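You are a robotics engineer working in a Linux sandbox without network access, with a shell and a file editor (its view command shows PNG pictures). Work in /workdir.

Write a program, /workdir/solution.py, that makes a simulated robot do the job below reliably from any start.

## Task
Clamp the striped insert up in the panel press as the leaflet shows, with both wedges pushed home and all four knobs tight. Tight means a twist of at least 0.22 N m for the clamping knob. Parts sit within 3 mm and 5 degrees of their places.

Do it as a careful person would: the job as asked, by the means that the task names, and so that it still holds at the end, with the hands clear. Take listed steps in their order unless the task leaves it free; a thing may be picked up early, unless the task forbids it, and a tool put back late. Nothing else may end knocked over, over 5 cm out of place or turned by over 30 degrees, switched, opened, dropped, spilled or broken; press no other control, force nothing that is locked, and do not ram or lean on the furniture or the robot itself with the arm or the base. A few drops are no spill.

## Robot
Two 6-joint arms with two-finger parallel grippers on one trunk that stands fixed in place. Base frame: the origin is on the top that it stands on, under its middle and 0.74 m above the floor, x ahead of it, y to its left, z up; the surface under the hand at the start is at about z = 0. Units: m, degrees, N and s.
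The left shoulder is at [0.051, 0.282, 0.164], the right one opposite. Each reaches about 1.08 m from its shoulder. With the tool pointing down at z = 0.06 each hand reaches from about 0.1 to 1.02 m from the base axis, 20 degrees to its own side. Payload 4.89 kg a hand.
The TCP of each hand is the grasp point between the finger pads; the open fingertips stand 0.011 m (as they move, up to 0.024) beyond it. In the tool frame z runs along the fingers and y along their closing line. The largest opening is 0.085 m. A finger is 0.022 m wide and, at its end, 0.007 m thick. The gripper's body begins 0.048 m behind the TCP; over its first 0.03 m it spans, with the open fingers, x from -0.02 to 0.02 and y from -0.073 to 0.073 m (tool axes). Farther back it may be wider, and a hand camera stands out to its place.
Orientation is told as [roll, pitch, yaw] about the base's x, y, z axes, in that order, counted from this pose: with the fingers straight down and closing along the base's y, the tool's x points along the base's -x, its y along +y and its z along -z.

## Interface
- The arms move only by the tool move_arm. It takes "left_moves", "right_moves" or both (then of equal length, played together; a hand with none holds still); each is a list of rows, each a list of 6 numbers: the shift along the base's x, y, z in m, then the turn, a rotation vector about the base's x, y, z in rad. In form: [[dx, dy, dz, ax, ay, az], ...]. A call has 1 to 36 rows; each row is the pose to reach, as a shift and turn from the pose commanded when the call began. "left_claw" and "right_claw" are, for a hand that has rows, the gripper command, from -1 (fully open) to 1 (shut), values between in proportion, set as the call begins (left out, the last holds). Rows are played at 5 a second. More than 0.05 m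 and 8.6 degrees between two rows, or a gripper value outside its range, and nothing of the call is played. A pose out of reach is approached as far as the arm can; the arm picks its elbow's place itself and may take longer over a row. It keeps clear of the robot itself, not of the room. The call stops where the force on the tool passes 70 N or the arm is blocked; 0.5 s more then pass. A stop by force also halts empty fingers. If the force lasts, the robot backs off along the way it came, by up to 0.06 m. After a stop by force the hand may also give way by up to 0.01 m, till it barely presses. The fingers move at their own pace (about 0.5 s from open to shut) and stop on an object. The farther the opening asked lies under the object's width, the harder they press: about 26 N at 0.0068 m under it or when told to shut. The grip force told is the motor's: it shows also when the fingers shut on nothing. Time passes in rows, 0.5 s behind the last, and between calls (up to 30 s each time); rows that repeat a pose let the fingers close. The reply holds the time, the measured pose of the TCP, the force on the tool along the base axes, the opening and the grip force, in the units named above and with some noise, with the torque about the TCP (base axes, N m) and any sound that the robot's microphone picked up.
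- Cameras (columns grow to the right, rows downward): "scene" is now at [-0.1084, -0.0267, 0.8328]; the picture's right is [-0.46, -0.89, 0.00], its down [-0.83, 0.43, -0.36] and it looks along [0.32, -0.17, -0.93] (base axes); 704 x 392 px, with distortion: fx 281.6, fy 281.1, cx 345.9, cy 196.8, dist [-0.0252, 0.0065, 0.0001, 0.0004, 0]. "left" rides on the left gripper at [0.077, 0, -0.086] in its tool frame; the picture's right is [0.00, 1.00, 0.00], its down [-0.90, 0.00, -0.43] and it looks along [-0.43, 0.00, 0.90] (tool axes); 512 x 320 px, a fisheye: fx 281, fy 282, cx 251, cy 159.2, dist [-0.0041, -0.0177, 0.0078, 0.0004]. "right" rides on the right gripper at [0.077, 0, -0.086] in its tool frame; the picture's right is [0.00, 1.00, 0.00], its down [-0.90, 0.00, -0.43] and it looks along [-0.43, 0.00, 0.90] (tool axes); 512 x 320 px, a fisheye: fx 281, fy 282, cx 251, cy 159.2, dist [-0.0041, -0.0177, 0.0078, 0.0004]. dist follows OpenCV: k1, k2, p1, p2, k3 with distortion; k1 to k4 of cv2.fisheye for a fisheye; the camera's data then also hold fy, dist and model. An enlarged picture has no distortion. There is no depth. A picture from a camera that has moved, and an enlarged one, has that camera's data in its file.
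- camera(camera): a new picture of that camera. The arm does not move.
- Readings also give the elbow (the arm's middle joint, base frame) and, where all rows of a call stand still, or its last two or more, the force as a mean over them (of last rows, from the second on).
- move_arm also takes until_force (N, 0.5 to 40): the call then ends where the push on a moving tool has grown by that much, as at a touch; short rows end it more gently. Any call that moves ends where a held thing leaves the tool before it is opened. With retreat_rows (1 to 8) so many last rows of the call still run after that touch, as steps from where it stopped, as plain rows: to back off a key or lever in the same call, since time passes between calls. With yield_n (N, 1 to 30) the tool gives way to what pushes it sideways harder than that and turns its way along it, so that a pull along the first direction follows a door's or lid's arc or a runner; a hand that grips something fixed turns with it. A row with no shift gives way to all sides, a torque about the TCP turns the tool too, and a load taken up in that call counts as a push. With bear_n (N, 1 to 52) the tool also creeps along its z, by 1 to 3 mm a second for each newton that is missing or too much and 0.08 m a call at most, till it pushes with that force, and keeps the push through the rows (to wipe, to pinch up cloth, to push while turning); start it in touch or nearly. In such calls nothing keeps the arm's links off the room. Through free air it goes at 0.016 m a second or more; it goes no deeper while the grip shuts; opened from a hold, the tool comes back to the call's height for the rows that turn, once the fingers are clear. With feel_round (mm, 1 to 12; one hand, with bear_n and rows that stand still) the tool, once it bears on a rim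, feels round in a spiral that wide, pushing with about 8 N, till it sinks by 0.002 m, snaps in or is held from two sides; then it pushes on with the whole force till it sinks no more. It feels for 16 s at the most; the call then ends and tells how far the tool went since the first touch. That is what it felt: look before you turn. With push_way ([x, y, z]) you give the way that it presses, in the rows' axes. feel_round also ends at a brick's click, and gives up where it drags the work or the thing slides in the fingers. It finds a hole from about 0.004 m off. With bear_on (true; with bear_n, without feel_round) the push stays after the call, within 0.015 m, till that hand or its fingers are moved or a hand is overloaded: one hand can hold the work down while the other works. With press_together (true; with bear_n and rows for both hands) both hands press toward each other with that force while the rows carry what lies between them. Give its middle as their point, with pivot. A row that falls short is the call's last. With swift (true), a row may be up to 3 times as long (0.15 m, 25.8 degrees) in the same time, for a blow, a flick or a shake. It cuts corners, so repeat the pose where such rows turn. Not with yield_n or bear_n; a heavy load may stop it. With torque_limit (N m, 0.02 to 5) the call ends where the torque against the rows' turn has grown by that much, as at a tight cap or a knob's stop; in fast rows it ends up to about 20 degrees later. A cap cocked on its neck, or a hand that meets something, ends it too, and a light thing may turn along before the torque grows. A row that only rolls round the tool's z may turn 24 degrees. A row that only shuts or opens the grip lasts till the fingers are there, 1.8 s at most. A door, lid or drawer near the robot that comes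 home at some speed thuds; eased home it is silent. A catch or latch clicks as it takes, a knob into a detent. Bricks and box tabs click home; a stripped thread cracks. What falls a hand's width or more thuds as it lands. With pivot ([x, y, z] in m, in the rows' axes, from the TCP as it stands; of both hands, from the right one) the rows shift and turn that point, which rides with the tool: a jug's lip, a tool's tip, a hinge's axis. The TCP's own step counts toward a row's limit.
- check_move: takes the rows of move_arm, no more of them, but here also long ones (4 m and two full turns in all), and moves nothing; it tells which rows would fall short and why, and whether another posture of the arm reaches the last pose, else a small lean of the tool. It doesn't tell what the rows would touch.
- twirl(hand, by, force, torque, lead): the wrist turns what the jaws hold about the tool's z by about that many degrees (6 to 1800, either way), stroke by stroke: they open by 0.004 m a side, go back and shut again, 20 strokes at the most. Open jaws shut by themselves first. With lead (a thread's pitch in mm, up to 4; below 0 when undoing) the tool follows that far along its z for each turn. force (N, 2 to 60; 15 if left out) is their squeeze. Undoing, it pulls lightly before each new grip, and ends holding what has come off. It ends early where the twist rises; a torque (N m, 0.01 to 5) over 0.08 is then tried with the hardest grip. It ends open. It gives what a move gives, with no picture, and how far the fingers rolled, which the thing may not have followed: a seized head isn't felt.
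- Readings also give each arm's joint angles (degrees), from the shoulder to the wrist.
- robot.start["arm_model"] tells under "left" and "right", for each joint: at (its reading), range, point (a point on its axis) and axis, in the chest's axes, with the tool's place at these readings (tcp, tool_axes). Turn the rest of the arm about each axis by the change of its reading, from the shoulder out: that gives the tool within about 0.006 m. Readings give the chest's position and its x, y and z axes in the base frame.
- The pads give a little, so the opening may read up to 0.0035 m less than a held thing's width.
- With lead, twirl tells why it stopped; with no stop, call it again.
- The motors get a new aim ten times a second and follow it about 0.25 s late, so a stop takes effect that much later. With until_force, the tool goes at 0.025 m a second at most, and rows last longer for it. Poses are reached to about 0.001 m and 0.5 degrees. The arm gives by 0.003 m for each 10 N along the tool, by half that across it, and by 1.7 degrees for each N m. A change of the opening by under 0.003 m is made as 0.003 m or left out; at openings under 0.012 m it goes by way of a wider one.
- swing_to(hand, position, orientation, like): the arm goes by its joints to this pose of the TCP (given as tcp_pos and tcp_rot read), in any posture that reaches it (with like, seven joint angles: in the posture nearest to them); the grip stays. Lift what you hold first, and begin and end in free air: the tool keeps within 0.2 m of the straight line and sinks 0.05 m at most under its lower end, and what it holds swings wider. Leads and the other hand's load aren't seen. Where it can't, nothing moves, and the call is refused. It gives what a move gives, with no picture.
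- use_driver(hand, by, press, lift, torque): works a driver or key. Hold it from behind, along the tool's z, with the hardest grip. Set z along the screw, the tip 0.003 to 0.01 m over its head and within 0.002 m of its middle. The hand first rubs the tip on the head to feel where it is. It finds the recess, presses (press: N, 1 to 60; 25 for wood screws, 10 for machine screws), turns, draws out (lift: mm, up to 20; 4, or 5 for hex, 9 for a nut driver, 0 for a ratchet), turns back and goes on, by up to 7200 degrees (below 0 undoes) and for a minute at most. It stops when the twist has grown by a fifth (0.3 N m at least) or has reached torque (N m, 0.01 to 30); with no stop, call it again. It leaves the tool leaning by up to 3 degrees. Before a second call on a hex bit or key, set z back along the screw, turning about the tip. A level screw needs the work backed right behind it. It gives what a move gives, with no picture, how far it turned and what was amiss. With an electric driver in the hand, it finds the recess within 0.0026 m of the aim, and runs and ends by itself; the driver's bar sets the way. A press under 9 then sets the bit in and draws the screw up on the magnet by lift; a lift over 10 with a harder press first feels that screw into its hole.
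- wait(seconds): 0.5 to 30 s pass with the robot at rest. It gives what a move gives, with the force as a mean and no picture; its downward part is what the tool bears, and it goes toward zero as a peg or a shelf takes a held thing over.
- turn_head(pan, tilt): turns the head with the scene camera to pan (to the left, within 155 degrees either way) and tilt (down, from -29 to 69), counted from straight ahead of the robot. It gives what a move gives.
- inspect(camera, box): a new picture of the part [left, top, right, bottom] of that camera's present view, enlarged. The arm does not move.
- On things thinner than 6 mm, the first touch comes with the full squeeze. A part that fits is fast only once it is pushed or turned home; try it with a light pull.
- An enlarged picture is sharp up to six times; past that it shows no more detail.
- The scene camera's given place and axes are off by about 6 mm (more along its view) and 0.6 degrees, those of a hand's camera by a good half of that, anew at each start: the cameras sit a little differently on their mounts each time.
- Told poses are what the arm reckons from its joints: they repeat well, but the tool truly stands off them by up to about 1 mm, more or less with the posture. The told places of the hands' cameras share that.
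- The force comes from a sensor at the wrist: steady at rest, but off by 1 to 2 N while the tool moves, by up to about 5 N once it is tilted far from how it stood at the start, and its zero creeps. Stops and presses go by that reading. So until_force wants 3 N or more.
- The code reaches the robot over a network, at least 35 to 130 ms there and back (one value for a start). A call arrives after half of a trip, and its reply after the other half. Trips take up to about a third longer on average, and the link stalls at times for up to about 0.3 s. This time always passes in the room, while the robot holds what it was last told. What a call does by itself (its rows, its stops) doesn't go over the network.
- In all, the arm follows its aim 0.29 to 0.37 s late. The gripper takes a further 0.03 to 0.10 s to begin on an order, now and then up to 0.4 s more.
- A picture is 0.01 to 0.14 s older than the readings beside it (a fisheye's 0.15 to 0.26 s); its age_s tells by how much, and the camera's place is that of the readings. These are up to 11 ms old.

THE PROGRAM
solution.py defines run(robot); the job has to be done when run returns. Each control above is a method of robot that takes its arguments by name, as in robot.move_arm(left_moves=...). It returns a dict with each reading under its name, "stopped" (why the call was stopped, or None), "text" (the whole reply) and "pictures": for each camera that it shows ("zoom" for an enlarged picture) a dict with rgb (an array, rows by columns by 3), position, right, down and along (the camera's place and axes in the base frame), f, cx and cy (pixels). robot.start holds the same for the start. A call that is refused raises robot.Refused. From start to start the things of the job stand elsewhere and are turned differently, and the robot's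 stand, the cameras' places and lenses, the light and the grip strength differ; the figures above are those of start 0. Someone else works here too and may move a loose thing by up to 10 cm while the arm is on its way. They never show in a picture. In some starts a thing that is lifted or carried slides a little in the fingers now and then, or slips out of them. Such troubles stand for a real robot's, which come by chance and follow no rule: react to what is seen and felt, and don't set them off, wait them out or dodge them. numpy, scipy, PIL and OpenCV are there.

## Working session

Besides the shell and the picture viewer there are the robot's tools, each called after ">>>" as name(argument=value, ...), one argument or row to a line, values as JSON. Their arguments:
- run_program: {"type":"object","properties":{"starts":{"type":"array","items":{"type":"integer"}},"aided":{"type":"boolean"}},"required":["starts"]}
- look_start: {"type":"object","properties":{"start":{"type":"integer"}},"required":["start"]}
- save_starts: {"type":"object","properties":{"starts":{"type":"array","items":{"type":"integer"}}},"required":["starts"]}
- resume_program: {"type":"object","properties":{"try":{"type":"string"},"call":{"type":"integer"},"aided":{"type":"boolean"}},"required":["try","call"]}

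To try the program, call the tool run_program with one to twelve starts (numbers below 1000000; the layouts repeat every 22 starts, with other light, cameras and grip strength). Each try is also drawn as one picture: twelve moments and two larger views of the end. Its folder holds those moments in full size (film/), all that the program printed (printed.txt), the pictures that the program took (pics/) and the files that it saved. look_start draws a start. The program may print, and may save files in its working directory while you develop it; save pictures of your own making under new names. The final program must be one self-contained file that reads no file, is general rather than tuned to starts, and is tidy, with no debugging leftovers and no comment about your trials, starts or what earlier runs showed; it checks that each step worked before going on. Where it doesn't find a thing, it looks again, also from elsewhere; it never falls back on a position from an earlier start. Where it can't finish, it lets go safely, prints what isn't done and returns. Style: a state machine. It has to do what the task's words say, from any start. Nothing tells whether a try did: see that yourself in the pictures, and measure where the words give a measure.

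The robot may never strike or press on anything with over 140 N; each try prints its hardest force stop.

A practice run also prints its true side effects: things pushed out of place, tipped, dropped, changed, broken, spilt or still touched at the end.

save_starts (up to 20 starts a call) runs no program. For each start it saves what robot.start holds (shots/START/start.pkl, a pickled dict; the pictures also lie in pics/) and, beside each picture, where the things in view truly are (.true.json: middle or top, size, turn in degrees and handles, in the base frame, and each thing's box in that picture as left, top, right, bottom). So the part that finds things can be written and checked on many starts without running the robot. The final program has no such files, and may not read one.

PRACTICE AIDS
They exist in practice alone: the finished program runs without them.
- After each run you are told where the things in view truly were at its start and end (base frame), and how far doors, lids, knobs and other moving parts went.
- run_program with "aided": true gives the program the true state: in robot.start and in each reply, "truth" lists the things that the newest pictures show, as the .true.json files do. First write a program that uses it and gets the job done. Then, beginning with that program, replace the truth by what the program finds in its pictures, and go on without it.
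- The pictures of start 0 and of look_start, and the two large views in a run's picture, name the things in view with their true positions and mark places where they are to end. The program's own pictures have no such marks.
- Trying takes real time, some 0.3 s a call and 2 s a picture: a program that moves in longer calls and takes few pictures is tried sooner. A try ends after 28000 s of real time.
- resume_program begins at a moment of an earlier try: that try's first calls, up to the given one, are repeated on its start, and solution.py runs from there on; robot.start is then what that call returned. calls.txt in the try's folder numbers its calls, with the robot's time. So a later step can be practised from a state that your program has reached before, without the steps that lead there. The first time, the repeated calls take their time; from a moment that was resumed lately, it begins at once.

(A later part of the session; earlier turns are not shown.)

```bash
cd /workdir && wc -l src/*.py dev/*.py && cat src/0_head.py src/1_shapes.py src/2_arm.py
```

```text
    63 src/0_head.py
   198 src/1_shapes.py
   183 src/2_arm.py
   405 src/3_vision.py
   160 src/4_plan.py
   272 src/5_cell.py
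   340 src/6_job.py
    44 dev/base0.py
    86 dev/debug.py
    36 dev/exp1.py
    24 dev/exp2.py
    11 dev/exp3.py
    16 dev/exp4.py
    44 dev/exp5.py
    28 dev/lib.py
    76 dev/meas.py
    65 dev/meas2.py
     7 dev/t_leaf.py
    19 dev/t_survey.py
    15 dev/thaw.py
    28 dev/u.py
  2120 total
"""Load the panel press as its leaflet shows and clamp it up."""
import copy
import itertools
import math
from dataclasses import dataclass, field

import cv2
import numpy as np
from scipy import ndimage
from scipy.spatial.transform import Rotation

HANDS = ("left", "right")


class Trouble(Exception):
    """A step did not go as it should."""


def wrap(angle, period=360.0):
    return (angle + period / 2) % period - period / 2


def turn_z(yaw):
    c, s = math.cos(math.radians(yaw)), math.sin(math.radians(yaw))
    return np.array([[c, -s, 0.0], [s, c, 0.0], [0.0, 0.0, 1.0]])


def to_world(frame, points):
    """Points of a level frame (x, y, yaw), 2-D or 3-D, in the base frame."""
    points = np.asarray(points, float)
    n = points.shape[-1]
    return points @ turn_z(frame[2])[:n, :n].T + np.array([frame[0], frame[1], 0.0])[:n]


def to_local(frame, points):
    points = np.asarray(points, float)
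    n = points.shape[-1]
    return (points - np.array([frame[0], frame[1], 0.0])[:n]) @ turn_z(frame[2])[:n, :n]


def compose(frame, inner):
    """A level frame that is given within another one, in the base frame."""
    return np.array([*to_world(frame, inner[:2]), frame[2] + inner[2]])


def relative(frame, other):
    """A level frame as seen from another one."""
    return np.array([*to_local(frame, other[:2]), wrap(other[2] - frame[2])])


def inverse(frame):
    return relative(frame, np.zeros(3))


def level(pose):
    """The level frame of a pose (x, y, z, yaw)."""
    return np.array([pose[0], pose[1], pose[3]])


def pose_at(frame, z):
    return np.array([frame[0], frame[1], z, frame[2]])


# ---------------------------------------------------------------- shapes

def box(x0, x1, y0, y1):
    return np.array([(x0, y0), (x1, y0), (x1, y1), (x0, y1)], float)


def ring(radius, count, centre=(0.0, 0.0)):
    angles = np.arange(count) * 2 * np.pi / count
    return np.column_stack([np.cos(angles), np.sin(angles)]) * np.reshape(radius, (-1, 1)) + centre


def mirrored(outline):
    return (outline * [1, -1])[::-1]


def along_outline(outline, spacing):
    """Points on a counter-clockwise outline, and the outward normal at each."""
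    points, normals = [], []
    for a, b in zip(outline, np.roll(outline, -1, axis=0)):
        length = np.linalg.norm(b - a)
        count = max(1, round(length / spacing))
        points.append(a + np.outer((np.arange(count) + 0.5) / count, b - a))
        normals.append(np.tile([(b - a)[1] / length, (a - b)[0] / length], (count, 1)))
    return np.vstack(points), np.vstack(normals)


@dataclass
class Prism:
    """An upright convex body."""
    outline: np.ndarray
    foot: float
    top: float

    def placed(self, frame, lift=0.0):
        return Prism(to_world(frame, self.outline), self.foot + lift, self.top + lift)

    def hides(self, eye, points, margin=0.001):
        """Which of the points it covers, seen from the eye."""
        edges = np.roll(self.outline, -1, axis=0) - self.outline
        normals = np.column_stack([edges[:, 1], -edges[:, 0], 0 * edges[:, 0]])
        normals /= np.linalg.norm(normals, axis=1)[:, None]
        offsets = np.r_[(normals[:, :2] * self.outline).sum(1), self.top, -self.foot] + margin
        normals = np.vstack([normals, [0, 0, 1], [0, 0, -1]])
        rate = (points - eye) @ normals.T
        rate[abs(rate) < 1e-9] = 1e-9
        share = (offsets - normals @ eye) / rate
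        enter = np.where(rate < 0, share, 0).max(1)
        return enter < np.minimum(np.where(rate > 0, share, 1).min(1), 1)

    def roof(self):
        """Points on its top: close together on the rim, farther apart within."""
        middle = self.outline.mean(0)
        rim = along_outline(self.outline, 0.002)[0]
        count = math.ceil(np.linalg.norm(rim - middle, axis=1).min() / 0.007)
        rings = [middle + (rim[::3] - middle) * share for share in np.arange(count) / count]
        return np.insert(np.vstack([self.outline, rim, *rings]), 2, self.top, axis=1)


class Edges:
    """Points on the edges of a model, with normals that point out of the material.

    Where a side faces the eye, its lower edge shows and its upper one is a mere crease.
    A plain model has one colour throughout.
    """

    def __init__(self, plain=True):
        self.plain = plain
        self.points, self.normals = np.zeros((0, 3)), np.zeros((0, 3))
        self.lower, self.upper = np.zeros(0, bool), np.zeros(0, bool)

    def add(self, outline, top, foot=None, spacing=0.005):
        points, normals = along_outline(outline, spacing)
        for z, lower in ((top, False), (foot, True)):
            if z is not None:
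                self.points = np.vstack([self.points, np.insert(points, 2, z, axis=1)])
                self.normals = np.vstack([self.normals, np.insert(normals, 2, 0.0, axis=1)])
                self.lower = np.r_[self.lower, np.full(len(points), lower)]
                self.upper = np.r_[self.upper, np.full(len(points), foot is not None and not lower)]
        return self

    def keep(self, which):
        self.points, self.normals = self.points[which], self.normals[which]
        self.lower, self.upper = self.lower[which], self.upper[which]


@dataclass(eq=False)
class Kind:
    """A kind of part. Its frame lies in the middle of its underside, x along its length."""
    name: str
    count: int
    outline: np.ndarray
    height: float
    tint: tuple = None
    period: float = 180.0
    edges: Edges = field(default_factory=Edges)

    @property
    def length(self):
        return float(np.ptp(self.outline[:, 0]))

    @property
    def width(self):
        return float(np.ptp(self.outline[:, 1]))

    def span(self, x):
        """The width that fingers meet at this place along it."""
        if self is WEDGE:
            return 0.015 + (x + 0.008) / 7
        return 0.0325 if self is KNOB else self.width


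def wooden(name, count, outline, height, tint, period=180.0):
    """tint: log ratios of red to green, green to blue and green to the bench's green."""
    spacing = 0.002 if period == 360 else 0.003
    return Kind(name, count, outline, height, tint, period, Edges().add(outline, height, 0.0, spacing))


MAPLE = wooden("maple stave", 2, box(-0.085, 0.085, -0.017, 0.017), 0.014, (0.14, 0.23, 0.72))
PADAUK = wooden("padauk stave", 1, box(-0.085, 0.085, -0.017, 0.017), 0.014, (0.78, 0.25, -0.20))
WALNUT = wooden("walnut strip", 2, box(-0.085, 0.085, -0.007, 0.007), 0.014, (0.31, 0.20, -0.19))
BAR = wooden("pressure bar", 1, box(-0.085, 0.085, -0.010, 0.010), 0.012, (-0.42, -0.34, 0.14))
CAUL = wooden("caul", 2, box(-0.119, 0.119, -0.012, 0.012), 0.020, (0.28, 0.49, 0.55))
WEDGE = wooden("wedge", 2, np.array([(-0.035, -0.005), (0.035, -0.01), (0.035, 0.01), (-0.035, 0.005)]),
               0.012, (0.29, 0.51, 0.48), period=360.0)
WASHER = Kind("washer", 4, ring(0.012, 40), 0.003, period=1.0)
KNOB = Kind("knob", 4, ring(0.018, 6), 0.024, period=60.0)
KINDS = (MAPLE, PADAUK, WALNUT, BAR, CAUL, WEDGE, WASHER, KNOB)

STUD_X, STUD_Y, STUD_TOP = 0.104, 0.060, 0.0685
PLATE_TOP, FENCE_TOP, FENCE_X = 0.024, 0.035, 0.078
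RAIL_TOP = 0.011
STAR = ring(0.0165 + 0.0015 * np.cos(np.arange(48) * np.pi / 4), 48)

for _x in (-STUD_X, STUD_X):
    CAUL.edges.add(ring(0.005, 16, (_x, 0.0))[::-1], CAUL.height)
WASHER.edges.add(WASHER.outline, WASHER.height).add(ring(0.00425, 24)[::-1], WASHER.height)
KNOB.edges.add(STAR, KNOB.height).add(ring(0.005, 48)[::-1], KNOB.height)

# The press. Its frame lies on the bench amid the four studs, x towards the back fence.
PLATE = box(-0.122, 0.124, -0.114, 0.114)
SIDE_FENCE = box(-0.066, 0.092, 0.086, 0.097)
BLOCK = np.array([(-0.118, 0.041), (-0.0837, 0.041), (-0.091, 0.092), (-0.118, 0.092)])
STUDS = [(x, y) for x in (STUD_X, -STUD_X) for y in (STUD_Y, -STUD_Y)]
PRESS_BODY = [Prism(PLATE, 0.0, PLATE_TOP),
              Prism(box(FENCE_X, 0.092, -0.097, 0.097), PLATE_TOP, FENCE_TOP),
              *(Prism(o, PLATE_TOP, FENCE_TOP) for o in (SIDE_FENCE, mirrored(SIDE_FENCE))),
              *(Prism(o, PLATE_TOP, 0.036) for o in (BLOCK, mirrored(BLOCK))),
              *(Prism(ring(0.0042, 8, stud), PLATE_TOP, STUD_TOP) for stud in STUDS)]
PRESS_EDGES = Edges(plain=False).add(PLATE, PLATE_TOP).add(
    np.array([(-0.066, -0.097), (0.092, -0.097), (0.092, 0.097), (-0.066, 0.097),
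              (-0.066, 0.086), (FENCE_X, 0.086), (FENCE_X, -0.086), (-0.066, -0.086)]),
    FENCE_TOP, PLATE_TOP, 0.004)
for _outline in (BLOCK, mirrored(BLOCK)):
    PRESS_EDGES.add(_outline, 0.036, PLATE_TOP, 0.003)
for _stud in STUDS:
    PRESS_EDGES.add(ring(0.0031, 12, _stud), STUD_TOP)

# The leaflet: an A3 card that leans back from its foot.
LEAFLET_WIDTH = 0.42
LEAFLET_SHADE = Prism(box(0.0, 0.6, -LEAFLET_WIDTH / 2, LEAFLET_WIDTH / 2), 0.0, 0.03)
LEAFLET_POINTS = np.array([(0.16 * share, y, 0.25 * share) for share in np.linspace(0, 1, 50)
                           for y in np.linspace(-LEAFLET_WIDTH / 2, LEAFLET_WIDTH / 2, 60)])

# The robot's camera post: its round foot, its bracket and its column.
POST = [Prism(ring(0.052, 12), 0.0, 0.02), Prism(box(-0.12, 0.073, -0.027, 0.027), 0.068, 0.107),
        Prism(box(-0.15, 0.038, -0.025, 0.025), 0.0, 0.6)]

# The wall and the window's sill and frame on it, counted from the bench's back edge behind the press.
WALL = [Prism(box(0.0, 0.01, -0.9, 0.9), 0.0, 1.0), Prism(box(-0.068, 0.0, 0.21, 0.9), 0.17, 0.225),
        Prism(box(-0.04, -0.03, 0.21, 0.9), 0.2, 1.0)]


@dataclass(eq=False)
class Part:
    """A part, with the level frame (x, y, yaw) and the height of its underside."""
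    kind: Kind
    frame: np.ndarray
    z: float = 0.0
    score: float = 0.0
    pitch: float = 0.0

    @property
    def body(self):
        outline = ring(self.kind.length / 2, 12) if self.kind.tint is None else self.kind.outline
        return Prism(outline, 0.0, self.kind.height).placed(self.frame, self.z)

    @property
    def state(self):
        """x, y, z, yaw, pitch and roll."""
        return np.array([self.frame[0], self.frame[1], self.z, self.frame[2], self.pitch, 0.0])

    def placed(self, frame, lift=0.0):
        return Part(self.kind, compose(frame, self.frame), self.z + lift, self.score, self.pitch)

    def distance(self, point):
        return float(np.hypot(self.frame[0] - point[0], self.frame[1] - point[1]))


# ---------------------------------------------------------------- the arms

TOOL_DOWN = np.diag([-1.0, 1.0, -1.0])
FULL_OPENING = 0.085
ROLL_LIMIT = 168.0
WRIST_OFFSET = 0.134


def tip_length(opening):
    """How far the fingertips stand beyond the TCP at this opening."""
    return math.sqrt(0.0575 ** 2 - (opening / 2 - 0.0057) ** 2) - 0.033


def hand_boxes(opening):
    """The hand in its level frame as boxes: x from, x to, |y| from, |y| to, underside over the TCP."""
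    half, tip = opening / 2, -tip_length(opening)
    return np.array([(-0.011, 0.011, half, half + 0.007, tip),
                     (-0.011, 0.011, half, half + 0.013, tip + 0.007),
                     (-0.0195, 0.0195, half, half + 0.019, tip + 0.030),
                     (-0.0195, 0.0195, half, half + 0.032, tip + 0.040),
                     (-0.020, 0.020, 0.0, 0.060 + 0.3 * half, 0.048),
                     (-0.103, 0.056, 0.0, 0.020, 0.066),
                     (-0.041, 0.041, 0.0, 0.043, 0.078)])


class Arm:
    """One arm with its fingers straight down. A pose is (x, y, z, yaw)."""

    def __init__(self, robot, hand):
        self.robot, self.hand = robot, hand
        self.side = 1.0 if hand == "left" else -1.0
        start = robot.start
        self.base = (np.array(start["chest position"])
                     + np.array(start["arm_model"][hand]["point"][0]))[:2]
        self.reply = start
        self.parked = False
        self.resync()
        self.lens = picture = start["pictures"][hand]
        self.eye = (picture["position"] - self.position) @ self.axes
        self.eye_axes = np.array([picture[name] for name in ("right", "down", "along")]) @ self.axes
        self.mount = np.zeros(6)
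        self.press = None

    def read(self, name):
        return self.reply[f"{self.hand}_{name}"]

    @property
    def position(self):
        return np.array(self.read("tcp_pos"), float)

    @property
    def axes(self):
        return Rotation.from_euler("xyz", self.read("tcp_rot"), degrees=True).as_matrix() @ TOOL_DOWN

    @property
    def pose(self):
        return self.unwound([*self.position, self.read("tcp_rot")[2]])

    @property
    def width(self):
        return self.read("width")

    @property
    def force(self):
        return np.array(self.read("wrist_force"), float)

    def resync(self):
        """Take the measured pose for the commanded one."""
        roll, pitch, yaw = self.read("tcp_rot")
        self.aim, self.aim_tilt = self.pose, turn_z(yaw) @ np.radians([roll, pitch, 0.0])

    def settle(self):
        """In free air: make up for what the commanded pose has strayed from the measured one."""
        if np.linalg.norm(self.position - self.aim[:3]) > 0.001 or abs(np.array(self.read("tcp_rot")[:2])).max() > 0.45:
            self.resync()

    def heading(self, point):
        """The way the arm faces, and how far it stretches, with the TCP over this point."""
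        dx, dy = point[0] - self.base[0], point[1] - self.base[1]
        reach = math.sqrt(max(dx * dx + dy * dy - WRIST_OFFSET ** 2, 1e-6))
        angle = math.degrees(math.atan2(dy, dx) + self.side * math.atan2(WRIST_OFFSET, reach))
        return wrap(angle), reach

    def point_at(self, heading, reach):
        return to_world((*self.base, heading), [reach, -self.side * WRIST_OFFSET])

    def unwound(self, pose):
        """The same pose with the yaw that the wrist can come to without passing its stop."""
        heading = self.heading(pose)[0]
        return np.array([pose[0], pose[1], pose[2], heading + wrap(pose[3] - heading)])

    def roll(self, pose):
        return wrap(pose[3] - self.heading(pose)[0])

    def clear_of_itself(self, pose, boxes):
        """Whether these boxes of the hand and its load stay ahead of the arm's own shoulder."""
        corners = np.array([(x, sign * row[3]) for row in boxes for x in row[:2] for sign in (1, -1)])
        heading, reach = self.heading(pose)
        return reach + to_world((0, 0, pose[3] - heading), corners)[:, 0].min() > 0.07

    def arc(self, start, end, count=24):
        """Poses from start to end that go round the arm's own base."""
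        a, b = (np.array([*self.heading(p), p[2], self.roll(p)]) for p in (start, end))
        path = []
        for share in np.arange(1, count + 1) / count:
            heading, reach, z, roll = a + share * (b - a)
            path.append(np.array([*self.point_at(heading, reach), z, heading + roll]))
        return path

    def rows(self, path):
        rows = []
        for pose in path:
            turn = np.array([0.0, 0.0, math.radians(pose[3] - self.aim[3])])
            if abs(turn[2]) < 3.0:
                turn = (Rotation.from_rotvec(turn) * Rotation.from_rotvec(-self.aim_tilt)).as_rotvec()
            rows.append([float(v) for v in (*(np.asarray(pose[:3]) - self.aim[:3]), *turn)])
        return rows

    def spaced(self, path, step):
        """The path in even rows. step limits a row's length: one for all, or one for each leg."""
        path = np.array([self.aim, *path], float)
        moves = abs(np.diff(path, axis=0))
        length = np.linalg.norm(moves[:, :3], axis=1) + 0.0015 * moves[:, 3]
        along = np.r_[0.0, np.cumsum(np.maximum(length / step, moves[:, 3] / 7.5) + 1e-9)]
        marks = np.linspace(0, along[-1], max(1, math.ceil(along[-1] - 1e-6)) + 1)[1:]
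        return list(np.column_stack([np.interp(marks, along, column) for column in path.T]))

    def shortfall(self, path):
        """Why the arm could not follow this path, or None."""
        path = [*path[:-2][::max(1, math.ceil(len(path) / 30))], *path[-2:]]
        reply = self.robot.check_move(**{f"{self.hand}_moves": self.rows(path)})
        return reply.get(f"{self.hand} hand would fall short")

    def send(self, path, opening=None, **options):
        """One call of move_arm. True if it ran to its end."""
        if opening is not None:
            options[f"{self.hand}_claw"] = float(np.clip(1 - 2 * opening / FULL_OPENING, -1, 1))
        self.reply = self.robot.move_arm(**{f"{self.hand}_moves": self.rows(path)}, **options)
        self.aim, self.aim_tilt = np.array(path[-1], float), np.zeros(3)
        done = not self.reply["stopped"] and np.linalg.norm(self.position - self.aim[:3]) < 0.012
        if not done or "bear_n" in options:
            self.resync()
        return done

    def follow(self, path, step=0.045, hold=0, **options):
        path = self.spaced(path, step)
        path += [path[-1]] * hold
        while path:
            count = 1
            while count < min(36, len(path)) and abs(path[count][3] - self.aim[3]) < 165:
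                count += 1
            if not self.send(path[:count], **options):
                return False
            path = path[count:]
        return True

    def line(self, pose, **options):
        return self.follow([self.unwound(pose)], **options)

    def wait(self, seconds=0.5):
        self.reply = self.robot.wait(seconds=seconds)

    def raised(self, heading, reach):
        """A pose high over everything; the heading is counted outward."""
        return np.array([*self.point_at(self.side * heading, reach), 0.38, self.side * heading])

    def look(self, points):
        """An enlarged picture from the hand's camera that takes in these points."""
        local = ((points - self.position) @ self.axes - self.eye) @ self.eye_axes.T
        off = np.hypot(local[:, 0], local[:, 1]) + 1e-9
        pixels = self.lens["f"] * local[:, :2] * (np.arctan2(off, local[:, 2]) / off)[:, None]
        pixels += self.lens["cx"], self.lens["cy"]
        size = np.array(self.lens["rgb"].shape[1::-1])
        low, high = np.clip(pixels.min(0), 0, size - 80), np.clip(pixels.max(0), 0, size)
        corners = [int(v) for v in (*low, *np.maximum(high, low + 80))]
        picture = self.robot.inspect(camera=self.hand, box=corners)["pictures"]["zoom"]
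        fingers = [Prism(flip(box(*row[:4])), row[4], 0.078).placed(level(self.pose), self.position[2])
                   for row in hand_boxes(self.width)[:5] for flip in (np.array, mirrored)]
        axes = np.array([picture[name] for name in ("right", "down", "along")])
        eye = self.position + self.eye @ self.eye_axes.T @ axes
        return View({**picture, "position": eye}, self.mount, fingers)
```

```bash
cd /workdir && cat src/3_vision.py
```

```text
# ---------------------------------------------------------------- pictures

class View:
    """An enlarged picture. mount (shift in m, turn in degrees) corrects the camera's told place."""

    def __init__(self, picture, mount=np.zeros(6), cover=()):
        self.rgb = np.asarray(picture["rgb"], np.float32)
        self.told_eye = np.array(picture["position"], float)
        self.told_axes = np.array([picture[name] for name in ("right", "down", "along")], float)
        self.focus = picture["f"]
        self.middle = np.array([picture["cx"], picture["cy"]], float)
        self.size = np.array(self.rgb.shape[1::-1])
        self.mount = np.array(mount, float)
        self.cover = list(cover)
        self.logs = np.log(cv2.GaussianBlur(self.rgb, (0, 0), 0.7) + 20)

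    @property
    def eye(self):
        return self.told_eye + self.mount[:3] @ self.told_axes

    def within(self, frame, z=0.0, cover=()):
        """The same view told in a level frame at this height, with more things that cover."""
        view = copy.copy(self)
        view.told_eye = to_local(frame, self.told_eye) - [0, 0, z]
        view.told_axes = self.told_axes @ turn_z(frame[2])
        view.cover = [prism.placed(inverse(frame), -z) for prism in (*self.cover, *cover)]
        return view

    def project(self, points, mount=None):
        mount = self.mount if mount is None else mount
        local = (points - self.told_eye) @ self.told_axes.T - mount[:3]
        local = local @ Rotation.from_rotvec(mount[3:], degrees=True).as_matrix().T
        return self.middle + self.focus * local[..., :2] / np.maximum(local[..., 2:], 1e-3)

    def shows(self, points, cover=(), border=4):
        pixels = self.project(points)
        seen = ((pixels > border) & (pixels < self.size - 1 - border)).all(-1)
        for prism in (*self.cover, *cover):
            seen[seen] = ~prism.hides(self.eye, points[seen])
        return seen

    def sample(self, image, pixels):
        pixels = np.clip(pixels, -9, 2000).astype(np.float32)
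        return cv2.remap(image, pixels[..., 0], pixels[..., 1], cv2.INTER_LINEAR,
                         borderMode=cv2.BORDER_REPLICATE)


def posed(state, points):
    turn = Rotation.from_euler("ZYX", state[3:6], degrees=True).as_matrix()
    return points @ turn.T + state[:3]


class EdgeProbe:
    """Colour steps across a model's edges in one view, and how they move with the unknowns."""

    def __init__(self, view, edges, state, spread, cover, least_reach):
        points = posed(state, edges.points)
        normals = posed(state, edges.points + edges.normals) - points
        facing = ((view.eye - points) * normals).sum(1) / np.linalg.norm(view.eye - points, axis=1)
        keep = view.shows(points, cover) & (~edges.lower | (facing > 0.035))
        model, normals = edges.points[keep], normals[keep]
        self.count, self.crease = len(model), (edges.upper & (facing > 0.035))[keep]
        self.end = np.rint(0.55 * edges.normals[keep, 0])
        if not self.count:
            return
        pixels = view.project(points[keep], state[6:])
        tangent = view.project(points[keep] + 1e-4 * np.cross([0, 0, 1], normals), state[6:]) - pixels
        tangent /= np.linalg.norm(tangent, axis=1)[:, None]
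        across = tangent[:, ::-1] * [-1, 1]
        self.rates = np.zeros((self.count, 12))
        for k in np.flatnonzero(spread):
            moved = state + 1e-5 * np.eye(12)[k]
            self.rates[:, k] = ((view.project(posed(moved, model), moved[6:]) - pixels) * across).sum(1) / 1e-5
        reach = min(90.0, least_reach + 1.5 * np.linalg.norm(self.rates * spread, axis=1).max())
        self.half = math.ceil(2 * reach)
        offsets = np.arange(-self.half, self.half + 1) / 2
        line = pixels[:, None] + offsets[:, None] * across[:, None]
        profile = sum(view.sample(view.logs, line + t * tangent[:, None]) for t in (-1.5, 0, 1.5)) / 3
        self.steps = np.linalg.norm(ndimage.gaussian_filter1d(profile, 1.6, axis=1, order=1), axis=2) * 2
        self.fitting = 1.0
        if edges.plain:
            within = view.project(points[keep] - 0.003 * normals, state[6:])
            colour = np.median(view.sample(view.logs, within[None])[0], axis=0)
            off = view.sample(view.logs, line - 2.5 * across[:, None]) - colour
            light = off.mean(2)
            self.fitting = 1 / (1 + ((off - light[..., None]) ** 2).sum(2) / 0.09 ** 2 + (light / 0.8) ** 2)

    def merit(self, changes, blur):
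        """How well each of these changes of the unknowns lays the edges on steps."""
        steps = ndimage.gaussian_filter1d(np.minimum(self.steps, 0.08) * self.fitting, max(2 * blur, 0.5), axis=1)
        index = np.clip(np.rint(2 * changes @ self.rates.T).astype(int) + self.half, 0, 2 * self.half)
        return steps[np.arange(self.count), index].sum(1)

    def nearest(self):
        """Offset to the step that goes with each point, and whether there is one."""
        steps = self.steps * np.sqrt(self.fitting)
        offsets = np.arange(1 - self.half, self.half) / 2
        peaks = (steps[:, 1:-1] >= steps[:, :-2]) & (steps[:, 1:-1] > steps[:, 2:])
        best = (peaks * steps[:, 1:-1] / (1 + (offsets / 1.5) ** 2)).argmax(1)
        a, b, c = (steps[np.arange(self.count), best + k] for k in range(3))
        found = (b > 0.018) & (b >= a) & (b > c)
        return offsets[best] + 0.25 * (a - c) / np.minimum(a - 2 * b + c, -1e-6) * found, found


@dataclass
class Fit:
    """support is the share of the count edge points in sight that were met; ends is that of the worse end."""
    state: np.ndarray
    mount: np.ndarray
    support: float
    ends: float
    count: int

    @property
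    def frame(self):
        return self.state[[0, 1, 3]]

    def holds(self, support=0.6, count=30):
        return self.support >= support and self.count >= count


def fit_edges(views, edges, state, spread, cover=(), mount_spread=np.zeros(6), search=True):
    """Lay a model's edges on the pictures: a random search within the spread, then least squares."""
    spread = np.r_[spread, mount_spread].astype(float)
    first = np.r_[state, views[0].mount].astype(float)
    state, free = first.copy(), spread > 0
    chance = np.random.default_rng(0)

    def probes(share, least_reach):
        made = (EdgeProbe(view, edges, state, spread * share, cover, least_reach) for view in views)
        return [probe for probe in made if probe.count]

    for share in (1.0, 0.6, 0.35, 0.2, 0.1) if search else ():
        changes = chance.normal(size=(2500, 12)) * spread * share
        changes[0] = 0
        found = probes(share, 4)
        if found:
            blur = np.median(np.linalg.norm(found[0].rates * spread * share, axis=1)) / 4
            state = state + changes[sum(probe.merit(changes, blur) for probe in found).argmax()]
    support, ends, count = 0.0, 0.0, 0
    for scale in (2.0, 1.5, 1.0, 0.7, 0.7):
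        found = probes(1e-3, 2.5 + scale)
        if not found:
            break
        rates = np.vstack([probe.rates for probe in found])[:, free] * spread[free]
        offsets, valid = (np.concatenate(x) for x in zip(*(probe.nearest() for probe in found)))
        change, strayed = np.zeros(free.sum()), (state - first)[free] / spread[free]
        for _ in range(4):
            weights = 0.5 * valid / (1 + ((offsets - rates @ change) / scale) ** 2) ** 2
            change = np.linalg.solve((rates.T * weights) @ rates + np.eye(len(change)),
                                     rates.T @ (weights * offsets) - strayed)
        state[free] += change * spread[free]
        met = valid & (abs(offsets - rates @ change) < 1.3)
        counted = met | ~np.concatenate([probe.crease for probe in found])
        end = np.concatenate([probe.end for probe in found]) * counted
        count = int(counted.sum())
        support = met.sum() / max(count, 1)
        ends = min((met[end == way].mean() for way in (1, -1) if (end == way).sum() > 2), default=0.5)
    return Fit(state[:6], state[6:], support, ends, count)


class Plan:
    """The bench from above, put together from views, on a grid that runs along the base's x and y."""

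    def __init__(self, views, low, high, cell, z=0.013, cover=()):
        self.low, self.cell = np.array(low, float), cell
        axes = [np.arange(a, b, cell) for a, b in zip(low, high)]
        self.xy = np.stack(np.meshgrid(*axes, indexing="ij"), -1)
        points = np.insert(self.xy, 2, z, axis=2)
        shape = self.xy.shape[:2]
        self.rgb, self.bench = np.ones((*shape, 3), np.float32), np.ones((*shape, 3), np.float32)
        best = np.zeros(shape)
        for view in views:
            pixels = view.project(points)
            seen = view.shows(points.reshape(-1, 3), cover, border=2).reshape(shape)
            if seen.sum() < 200:
                continue
            rgb = view.sample(cv2.GaussianBlur(view.rgb, (0, 0), 0.7), pixels) + 4
            depth = np.minimum(pixels, view.size - pixels).min(-1) * seen
            take = depth > best
            self.rgb[take], self.bench[take], best[take] = rgb[take], self.bench_colour(rgb[seen]), depth[take]
        self.known = best > 0

    @staticmethod
    def bench_colour(colours):
        """The commonest grey that is neither white nor black."""
        grey = colours[(colours.max(1) < 1.3 * colours.min(1)) & (colours[:, 1] > 45) & (colours[:, 1] < 235)]
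        if len(grey) < 50:
            return np.median(colours, axis=0)
        shade = np.percentile(grey[:, 1], 25)
        return np.median(grey[abs(np.log(grey[:, 1] / shade)) < 0.25], axis=0)

    @staticmethod
    def tints(rgb):
        logs = np.log(rgb)
        return np.stack([logs[..., 0] - logs[..., 1], logs[..., 1] - logs[..., 2], logs[..., 1]], -1)

    @property
    def tint(self):
        return self.tints(self.rgb) - self.tints(self.bench)

    @property
    def white(self):
        tint = self.tint
        return ((tint[..., 2] > 0.25) & (abs(tint[..., :2]).max(-1) < 0.17) & self.known).astype(np.float32)

    def match(self, values, layers, yaws):
        """The best score and level frame of a pattern that is painted in layers (outline, value)."""
        half = math.ceil(np.linalg.norm(layers[0][0], axis=1).max() / self.cell)
        best = (-np.inf, None)
        for yaw in yaws:
            pattern = np.zeros((2 * half + 1, 2 * half + 1), np.float32)
            for outline, value in layers:
                corners = to_world((0, 0, yaw), outline)[:, ::-1] / self.cell + half
                cv2.fillPoly(pattern, [np.rint(corners * 16).astype(np.int32)], value, shift=4)
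            pattern[pattern != 0] -= pattern[pattern != 0].mean()
            score = cv2.filter2D(values, -1, 2 * pattern / abs(pattern).sum(), borderType=cv2.BORDER_CONSTANT)
            cell = np.unravel_index(score.argmax(), score.shape)
            if score[cell] > best[0]:
                best = (score[cell], np.array([*self.xy[cell], yaw]))
        return best

    def likeness(self, tint):
        """From -0.5 to 0.5: how much each cell has this tint, in any light; 0 where unseen."""
        red_green, green_blue, green = tint
        seen, miss = self.tints(self.rgb), np.inf
        slack = np.array([0.04 + 0.17 * abs(red_green), 0.035 + 0.15 * abs(green_blue) + 0.04 * abs(red_green), 0.17])
        for light in (-0.3, -0.1, 0.12):
            gain = np.exp(np.array([green + red_green, green, green - green_blue]) + light)
            expected = self.tints(np.minimum(self.bench * gain.astype(np.float32), 259))
            miss = np.minimum(miss, (((seen - expected) / slack) ** 2).sum(-1))
        return ((1 / (1 + (miss / 5) ** 2) - 0.5) * self.known).astype(np.float32)

    def inside(self, outline, margin=0.0):
        mask = np.zeros(self.known.shape, np.uint8)
        corners = np.rint((outline - self.low)[:, ::-1] / self.cell).astype(np.int32)
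        cv2.fillPoly(mask, [corners], 1)
        if margin:
            cv2.polylines(mask, [corners], True, 1, 2 * round(margin / self.cell) + 1)
        return mask > 0

    def peaks(self, score, least, apart, count):
        """The cells of the highest scores, some way apart."""
        score, found = score.copy(), []
        while len(found) < count and score.max() > least:
            cell = np.unravel_index(score.argmax(), score.shape)
            found.append(cell)
            score[np.linalg.norm(self.xy - self.xy[cell], axis=-1) < apart] = -np.inf
        return found

    def rectangles(self, values, length, width, yaws):
        """For each cell: how well a rectangle there stands out from its four sides, and its yaw."""
        rows, columns = values.shape
        side = int(np.hypot(rows, columns)) | 1
        long, wide, band = (max(1, round(v / self.cell)) | 1 for v in (length, width, 0.005))
        gap = round(0.002 / self.cell)
        best, best_yaw = np.full(values.shape, -1, np.float32), np.zeros(values.shape)
        for yaw in yaws:
            turn = cv2.getRotationMatrix2D(((columns - 1) / 2, (rows - 1) / 2), -yaw, 1)
            turn[:, 2] += (side - columns) / 2, (side - rows) / 2
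            image = cv2.warpAffine(values, turn, (side, side))
            flank, end = cv2.blur(image, (band, long)), cv2.blur(image, (wide, band))
            out, ahead = (wide + band) // 2 + gap, (long + band) // 2 + gap
            flanks = [np.roll(flank, s * out, axis=1) for s in (1, -1)]
            ends = [np.roll(end, s * ahead, axis=0) for s in (1, -1)]
            inner = cv2.blur(image, (wide, long))
            score = inner - 0.5 * np.maximum(flanks[0] + flanks[1], ends[0] + ends[1])
            score = np.where(inner > 0, 0.7 * score + 0.6 * inner, -1)
            score = cv2.warpAffine(score, turn, (columns, rows), flags=cv2.WARP_INVERSE_MAP | cv2.INTER_LINEAR)
            better = score > best
            best[better], best_yaw[better] = score[better], yaw
        return best, best_yaw

    def band_mean(self, values, inner, outer):
        half = math.ceil(outer / self.cell)
        radius = np.hypot(*np.mgrid[-half:half + 1, -half:half + 1]) * self.cell
        kernel = ((radius >= inner) & (radius <= outer)).astype(np.float32)
        return cv2.filter2D(values.astype(np.float32), -1, kernel / kernel.sum())

    def roundness(self, radius):
        """For each cell: the share of a circle round it on which the colour steps along the radius."""
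        logs = cv2.GaussianBlur(np.log(self.rgb + 16), (0, 0), 0.7)
        slopes = [np.gradient(logs, axis=k) for k in (0, 1)]
        valid = ndimage.binary_erosion(self.known, iterations=2)
        total = np.zeros(self.known.shape, np.float32)
        for c, s in ring(1.0, 16):
            radial = np.linalg.norm(c * slopes[0] + s * slopes[1], axis=2)
            sideways = np.linalg.norm(c * slopes[1] - s * slopes[0], axis=2)
            step = (np.clip((radial - sideways) / 0.08, 0, 1) * valid).astype(np.float32)
            shift = np.float32([[1, 0, -s * radius / self.cell], [0, 1, -c * radius / self.cell]])
            total += cv2.warpAffine(step, shift, total.shape[::-1])
        return total / 16


def sharpest(views, part):
    """The view that shows most of the part."""
    points = posed(part.state, part.kind.edges.points)
    return max(views, key=lambda view: view.shows(points).mean() + 1e-5 * view.focus)


def refine(views, part, cover=(), slack=0.003, lift=0.0):
    """The part as its edges place it; its score is the share of them that are there."""
    kind = part.kind
    turn = {WASHER: 0.0, KNOB: 12.0, WEDGE: 4.0}.get(kind, 1.5)
    fits = []
    for flip in {WEDGE: (0, 180), KNOB: (0, 20, 40)}.get(kind, (0,)):
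        state = part.state + [0, 0, 0, flip, 0, 0]
        fits.append(fit_edges(views, kind.edges, state, [slack, slack, lift, turn, 0, 0], cover))
    fit = max(fits, key=lambda f: f.support)
    in_sight = min(1.0, 3.5 * fit.count / len(kind.edges.points))
    return Part(kind, fit.frame, fit.state[2], (0.7 * fit.support + 0.3 * fit.ends) * in_sight)


def guess_parts(views, kind, low, high, cover, z):
    """Rough places at which the bench, seen from above, looks like a part of this kind."""
    if kind.tint is not None:
        plan = Plan(views, low, high, 0.002, z + kind.height - 0.001, cover)
        width, step = (0.015, 10) if kind is WEDGE else (kind.width, 3)
        score, yaws = plan.rectangles(plan.likeness(kind.tint), kind.length, width, np.arange(0, 180, step))
        return [Part(kind, np.array([*plan.xy[cell], yaws[cell]]), z, score[cell])
                for cell in plan.peaks(score, 0.4, 0.015, kind.count + 5)]
    plan = Plan(views, low, high, 0.001, z + kind.height, cover)
    if kind is WASHER:
        score = 0.6 * plan.roundness(0.012) + 0.4 * plan.roundness(0.00425)
    else:
        plain = (plan.tint[..., 2] < 0.15) & (abs(plan.tint[..., :2]).max(-1) < 0.13) & plan.known
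        score = plan.roundness(0.005) * plan.band_mean(plain, 0.008, 0.014) ** 2
    return [Part(kind, np.array([*plan.xy[cell], 0.0]), z, score[cell])
            for cell in plan.peaks(score, 0.55, 0.02, kind.count + 2)]


def find_parts(views, kinds, low, high, cover):
    """The likely parts of these kinds between two corners of the bench, best first."""
    parts = []
    for kind in kinds:
        found = []
        taken = [other.body for other in parts if other.kind is CAUL]
        for guess in guess_parts(views, kind, low, high, [*cover, *taken], RAIL_TOP if kind is WASHER else 0.0):
            part = refine([sharpest(views, guess)], guess, cover)
            if part.score > (0.35 if kind is KNOB else 0.5) and part.distance(guess.frame) < 0.015:
                part.score = (part.score + guess.score) / 2
                found.append(part)
        for part in sorted(found, key=lambda p: -p.score):
            if not any(overlap(part, other) for other in parts):
                parts.append(part)
    return sorted(parts, key=lambda p: -p.score)


def fit_held(view, load, slack):
    """The part in the hand, from a view told in the hand's level frame; None if it doesn't show there."""
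    kind, state = load.kind, load.state
    if kind.tint is None:
        spread = [slack, 0.0007, 0.5 * slack, 8.0 * (kind is KNOB), 0, 0]
    else:
        spread = [0.0008, 0.0007, min(slack, 0.002), 3.0 if kind is WEDGE else 0.7, 2.0, 0]
        along = np.arange(-0.016, -0.125, -0.0002)
        lanes = np.array([-0.009, -0.008, 0.008, 0.009]) if kind is CAUL else np.linspace(-0.002, 0.002, 4)
        lines = np.array([[(x, state[1] + y, load.z + kind.height) for x in along] for y in lanes])
        colours = view.sample(view.logs, view.project(lines)).mean(0)
        ends = np.flatnonzero(np.linalg.norm(colours[8:] - colours[:-8], axis=1) > 0.16)
        if kind is WEDGE and abs(wrap(state[3])) > 90:
            spread[0] = slack
        elif len(ends):
            state[0] = along[ends[0] + 7] + kind.length / 2
        else:
            return None
    fit = fit_edges([view], kind.edges, state, spread)
    return Part(kind, fit.frame, fit.state[2], fit.support, fit.state[4]) if fit.holds(0.55, 20) else None


def overlap(one, other):
    """Whether two findings claim much of the same spot."""
    a, b = (np.float32(1000 * part.body.outline) for part in (one, other))
    return cv2.intersectConvexConvex(a, b)[0] > 0.3 * min(cv2.contourArea(a), cv2.contourArea(b))


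def find_press(views):
    """The fit of the press, found as a white plate with the fence and the blocks on it, or None."""
    plan = Plan(views, (-0.05, -0.45), (0.7, 0.45), 0.003, FENCE_TOP - 0.005)
    layers = [(PLATE * 1.15, -1.0), (PLATE, 1.0), *((prism.outline, -3.0) for prism in PRESS_BODY[1:6])]
    x, y, yaw = plan.match(plan.white, layers, range(-180, 180, 3))[1]
    fit = fit_edges(views, PRESS_EDGES, [x, y, 0, yaw, 0, 0], [0.004, 0.004, 0.007, 1.5, 0, 0])
    return fit if fit.holds(0.55, 200) else None


def find_leaflet(views, press):
    """The level frame in the middle of the leaflet's foot, x to its back, or None."""
    plan = Plan([view.within(press) for view in views], (0.13, -0.55), (0.42, 0.55), 0.003, 0.0)
    half = LEAFLET_WIDTH / 2
    layers = [(box(-0.008, 0.06, -half - 0.06, half + 0.06), -1.0), (box(0.0, 0.06, -half, half), 1.0)]
    score, frame = plan.match(plan.white, layers, range(-30, 31, 2))
    foot = Edges(plain=False).add(box(0.0, 0.1, -half, half), 0.0)
    foot.keep(foot.normals[:, 0] < -0.5)
    frame = compose(press, frame)
    fit = fit_edges([view.within(frame) for view in views], foot, np.zeros(6), [0.003, 0, 0, 1.0, 0, 0])
    return compose(frame, fit.frame) if score > 0.45 else None


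def find_back_edge(views, press):
    """How far behind the press the bench's wooden edge runs; a wall may rise from there."""
    plan = Plan([view.within(press) for view in views], (0.26, -0.6), (0.7, 0.6), 0.003, 0.0)
    wooden_share = (plan.tint[..., :2].sum(-1) > 0.3).mean(1)
    return plan.xy[wooden_share.argmax() if wooden_share.max() > 0.3 else -1, 0, 0]
```

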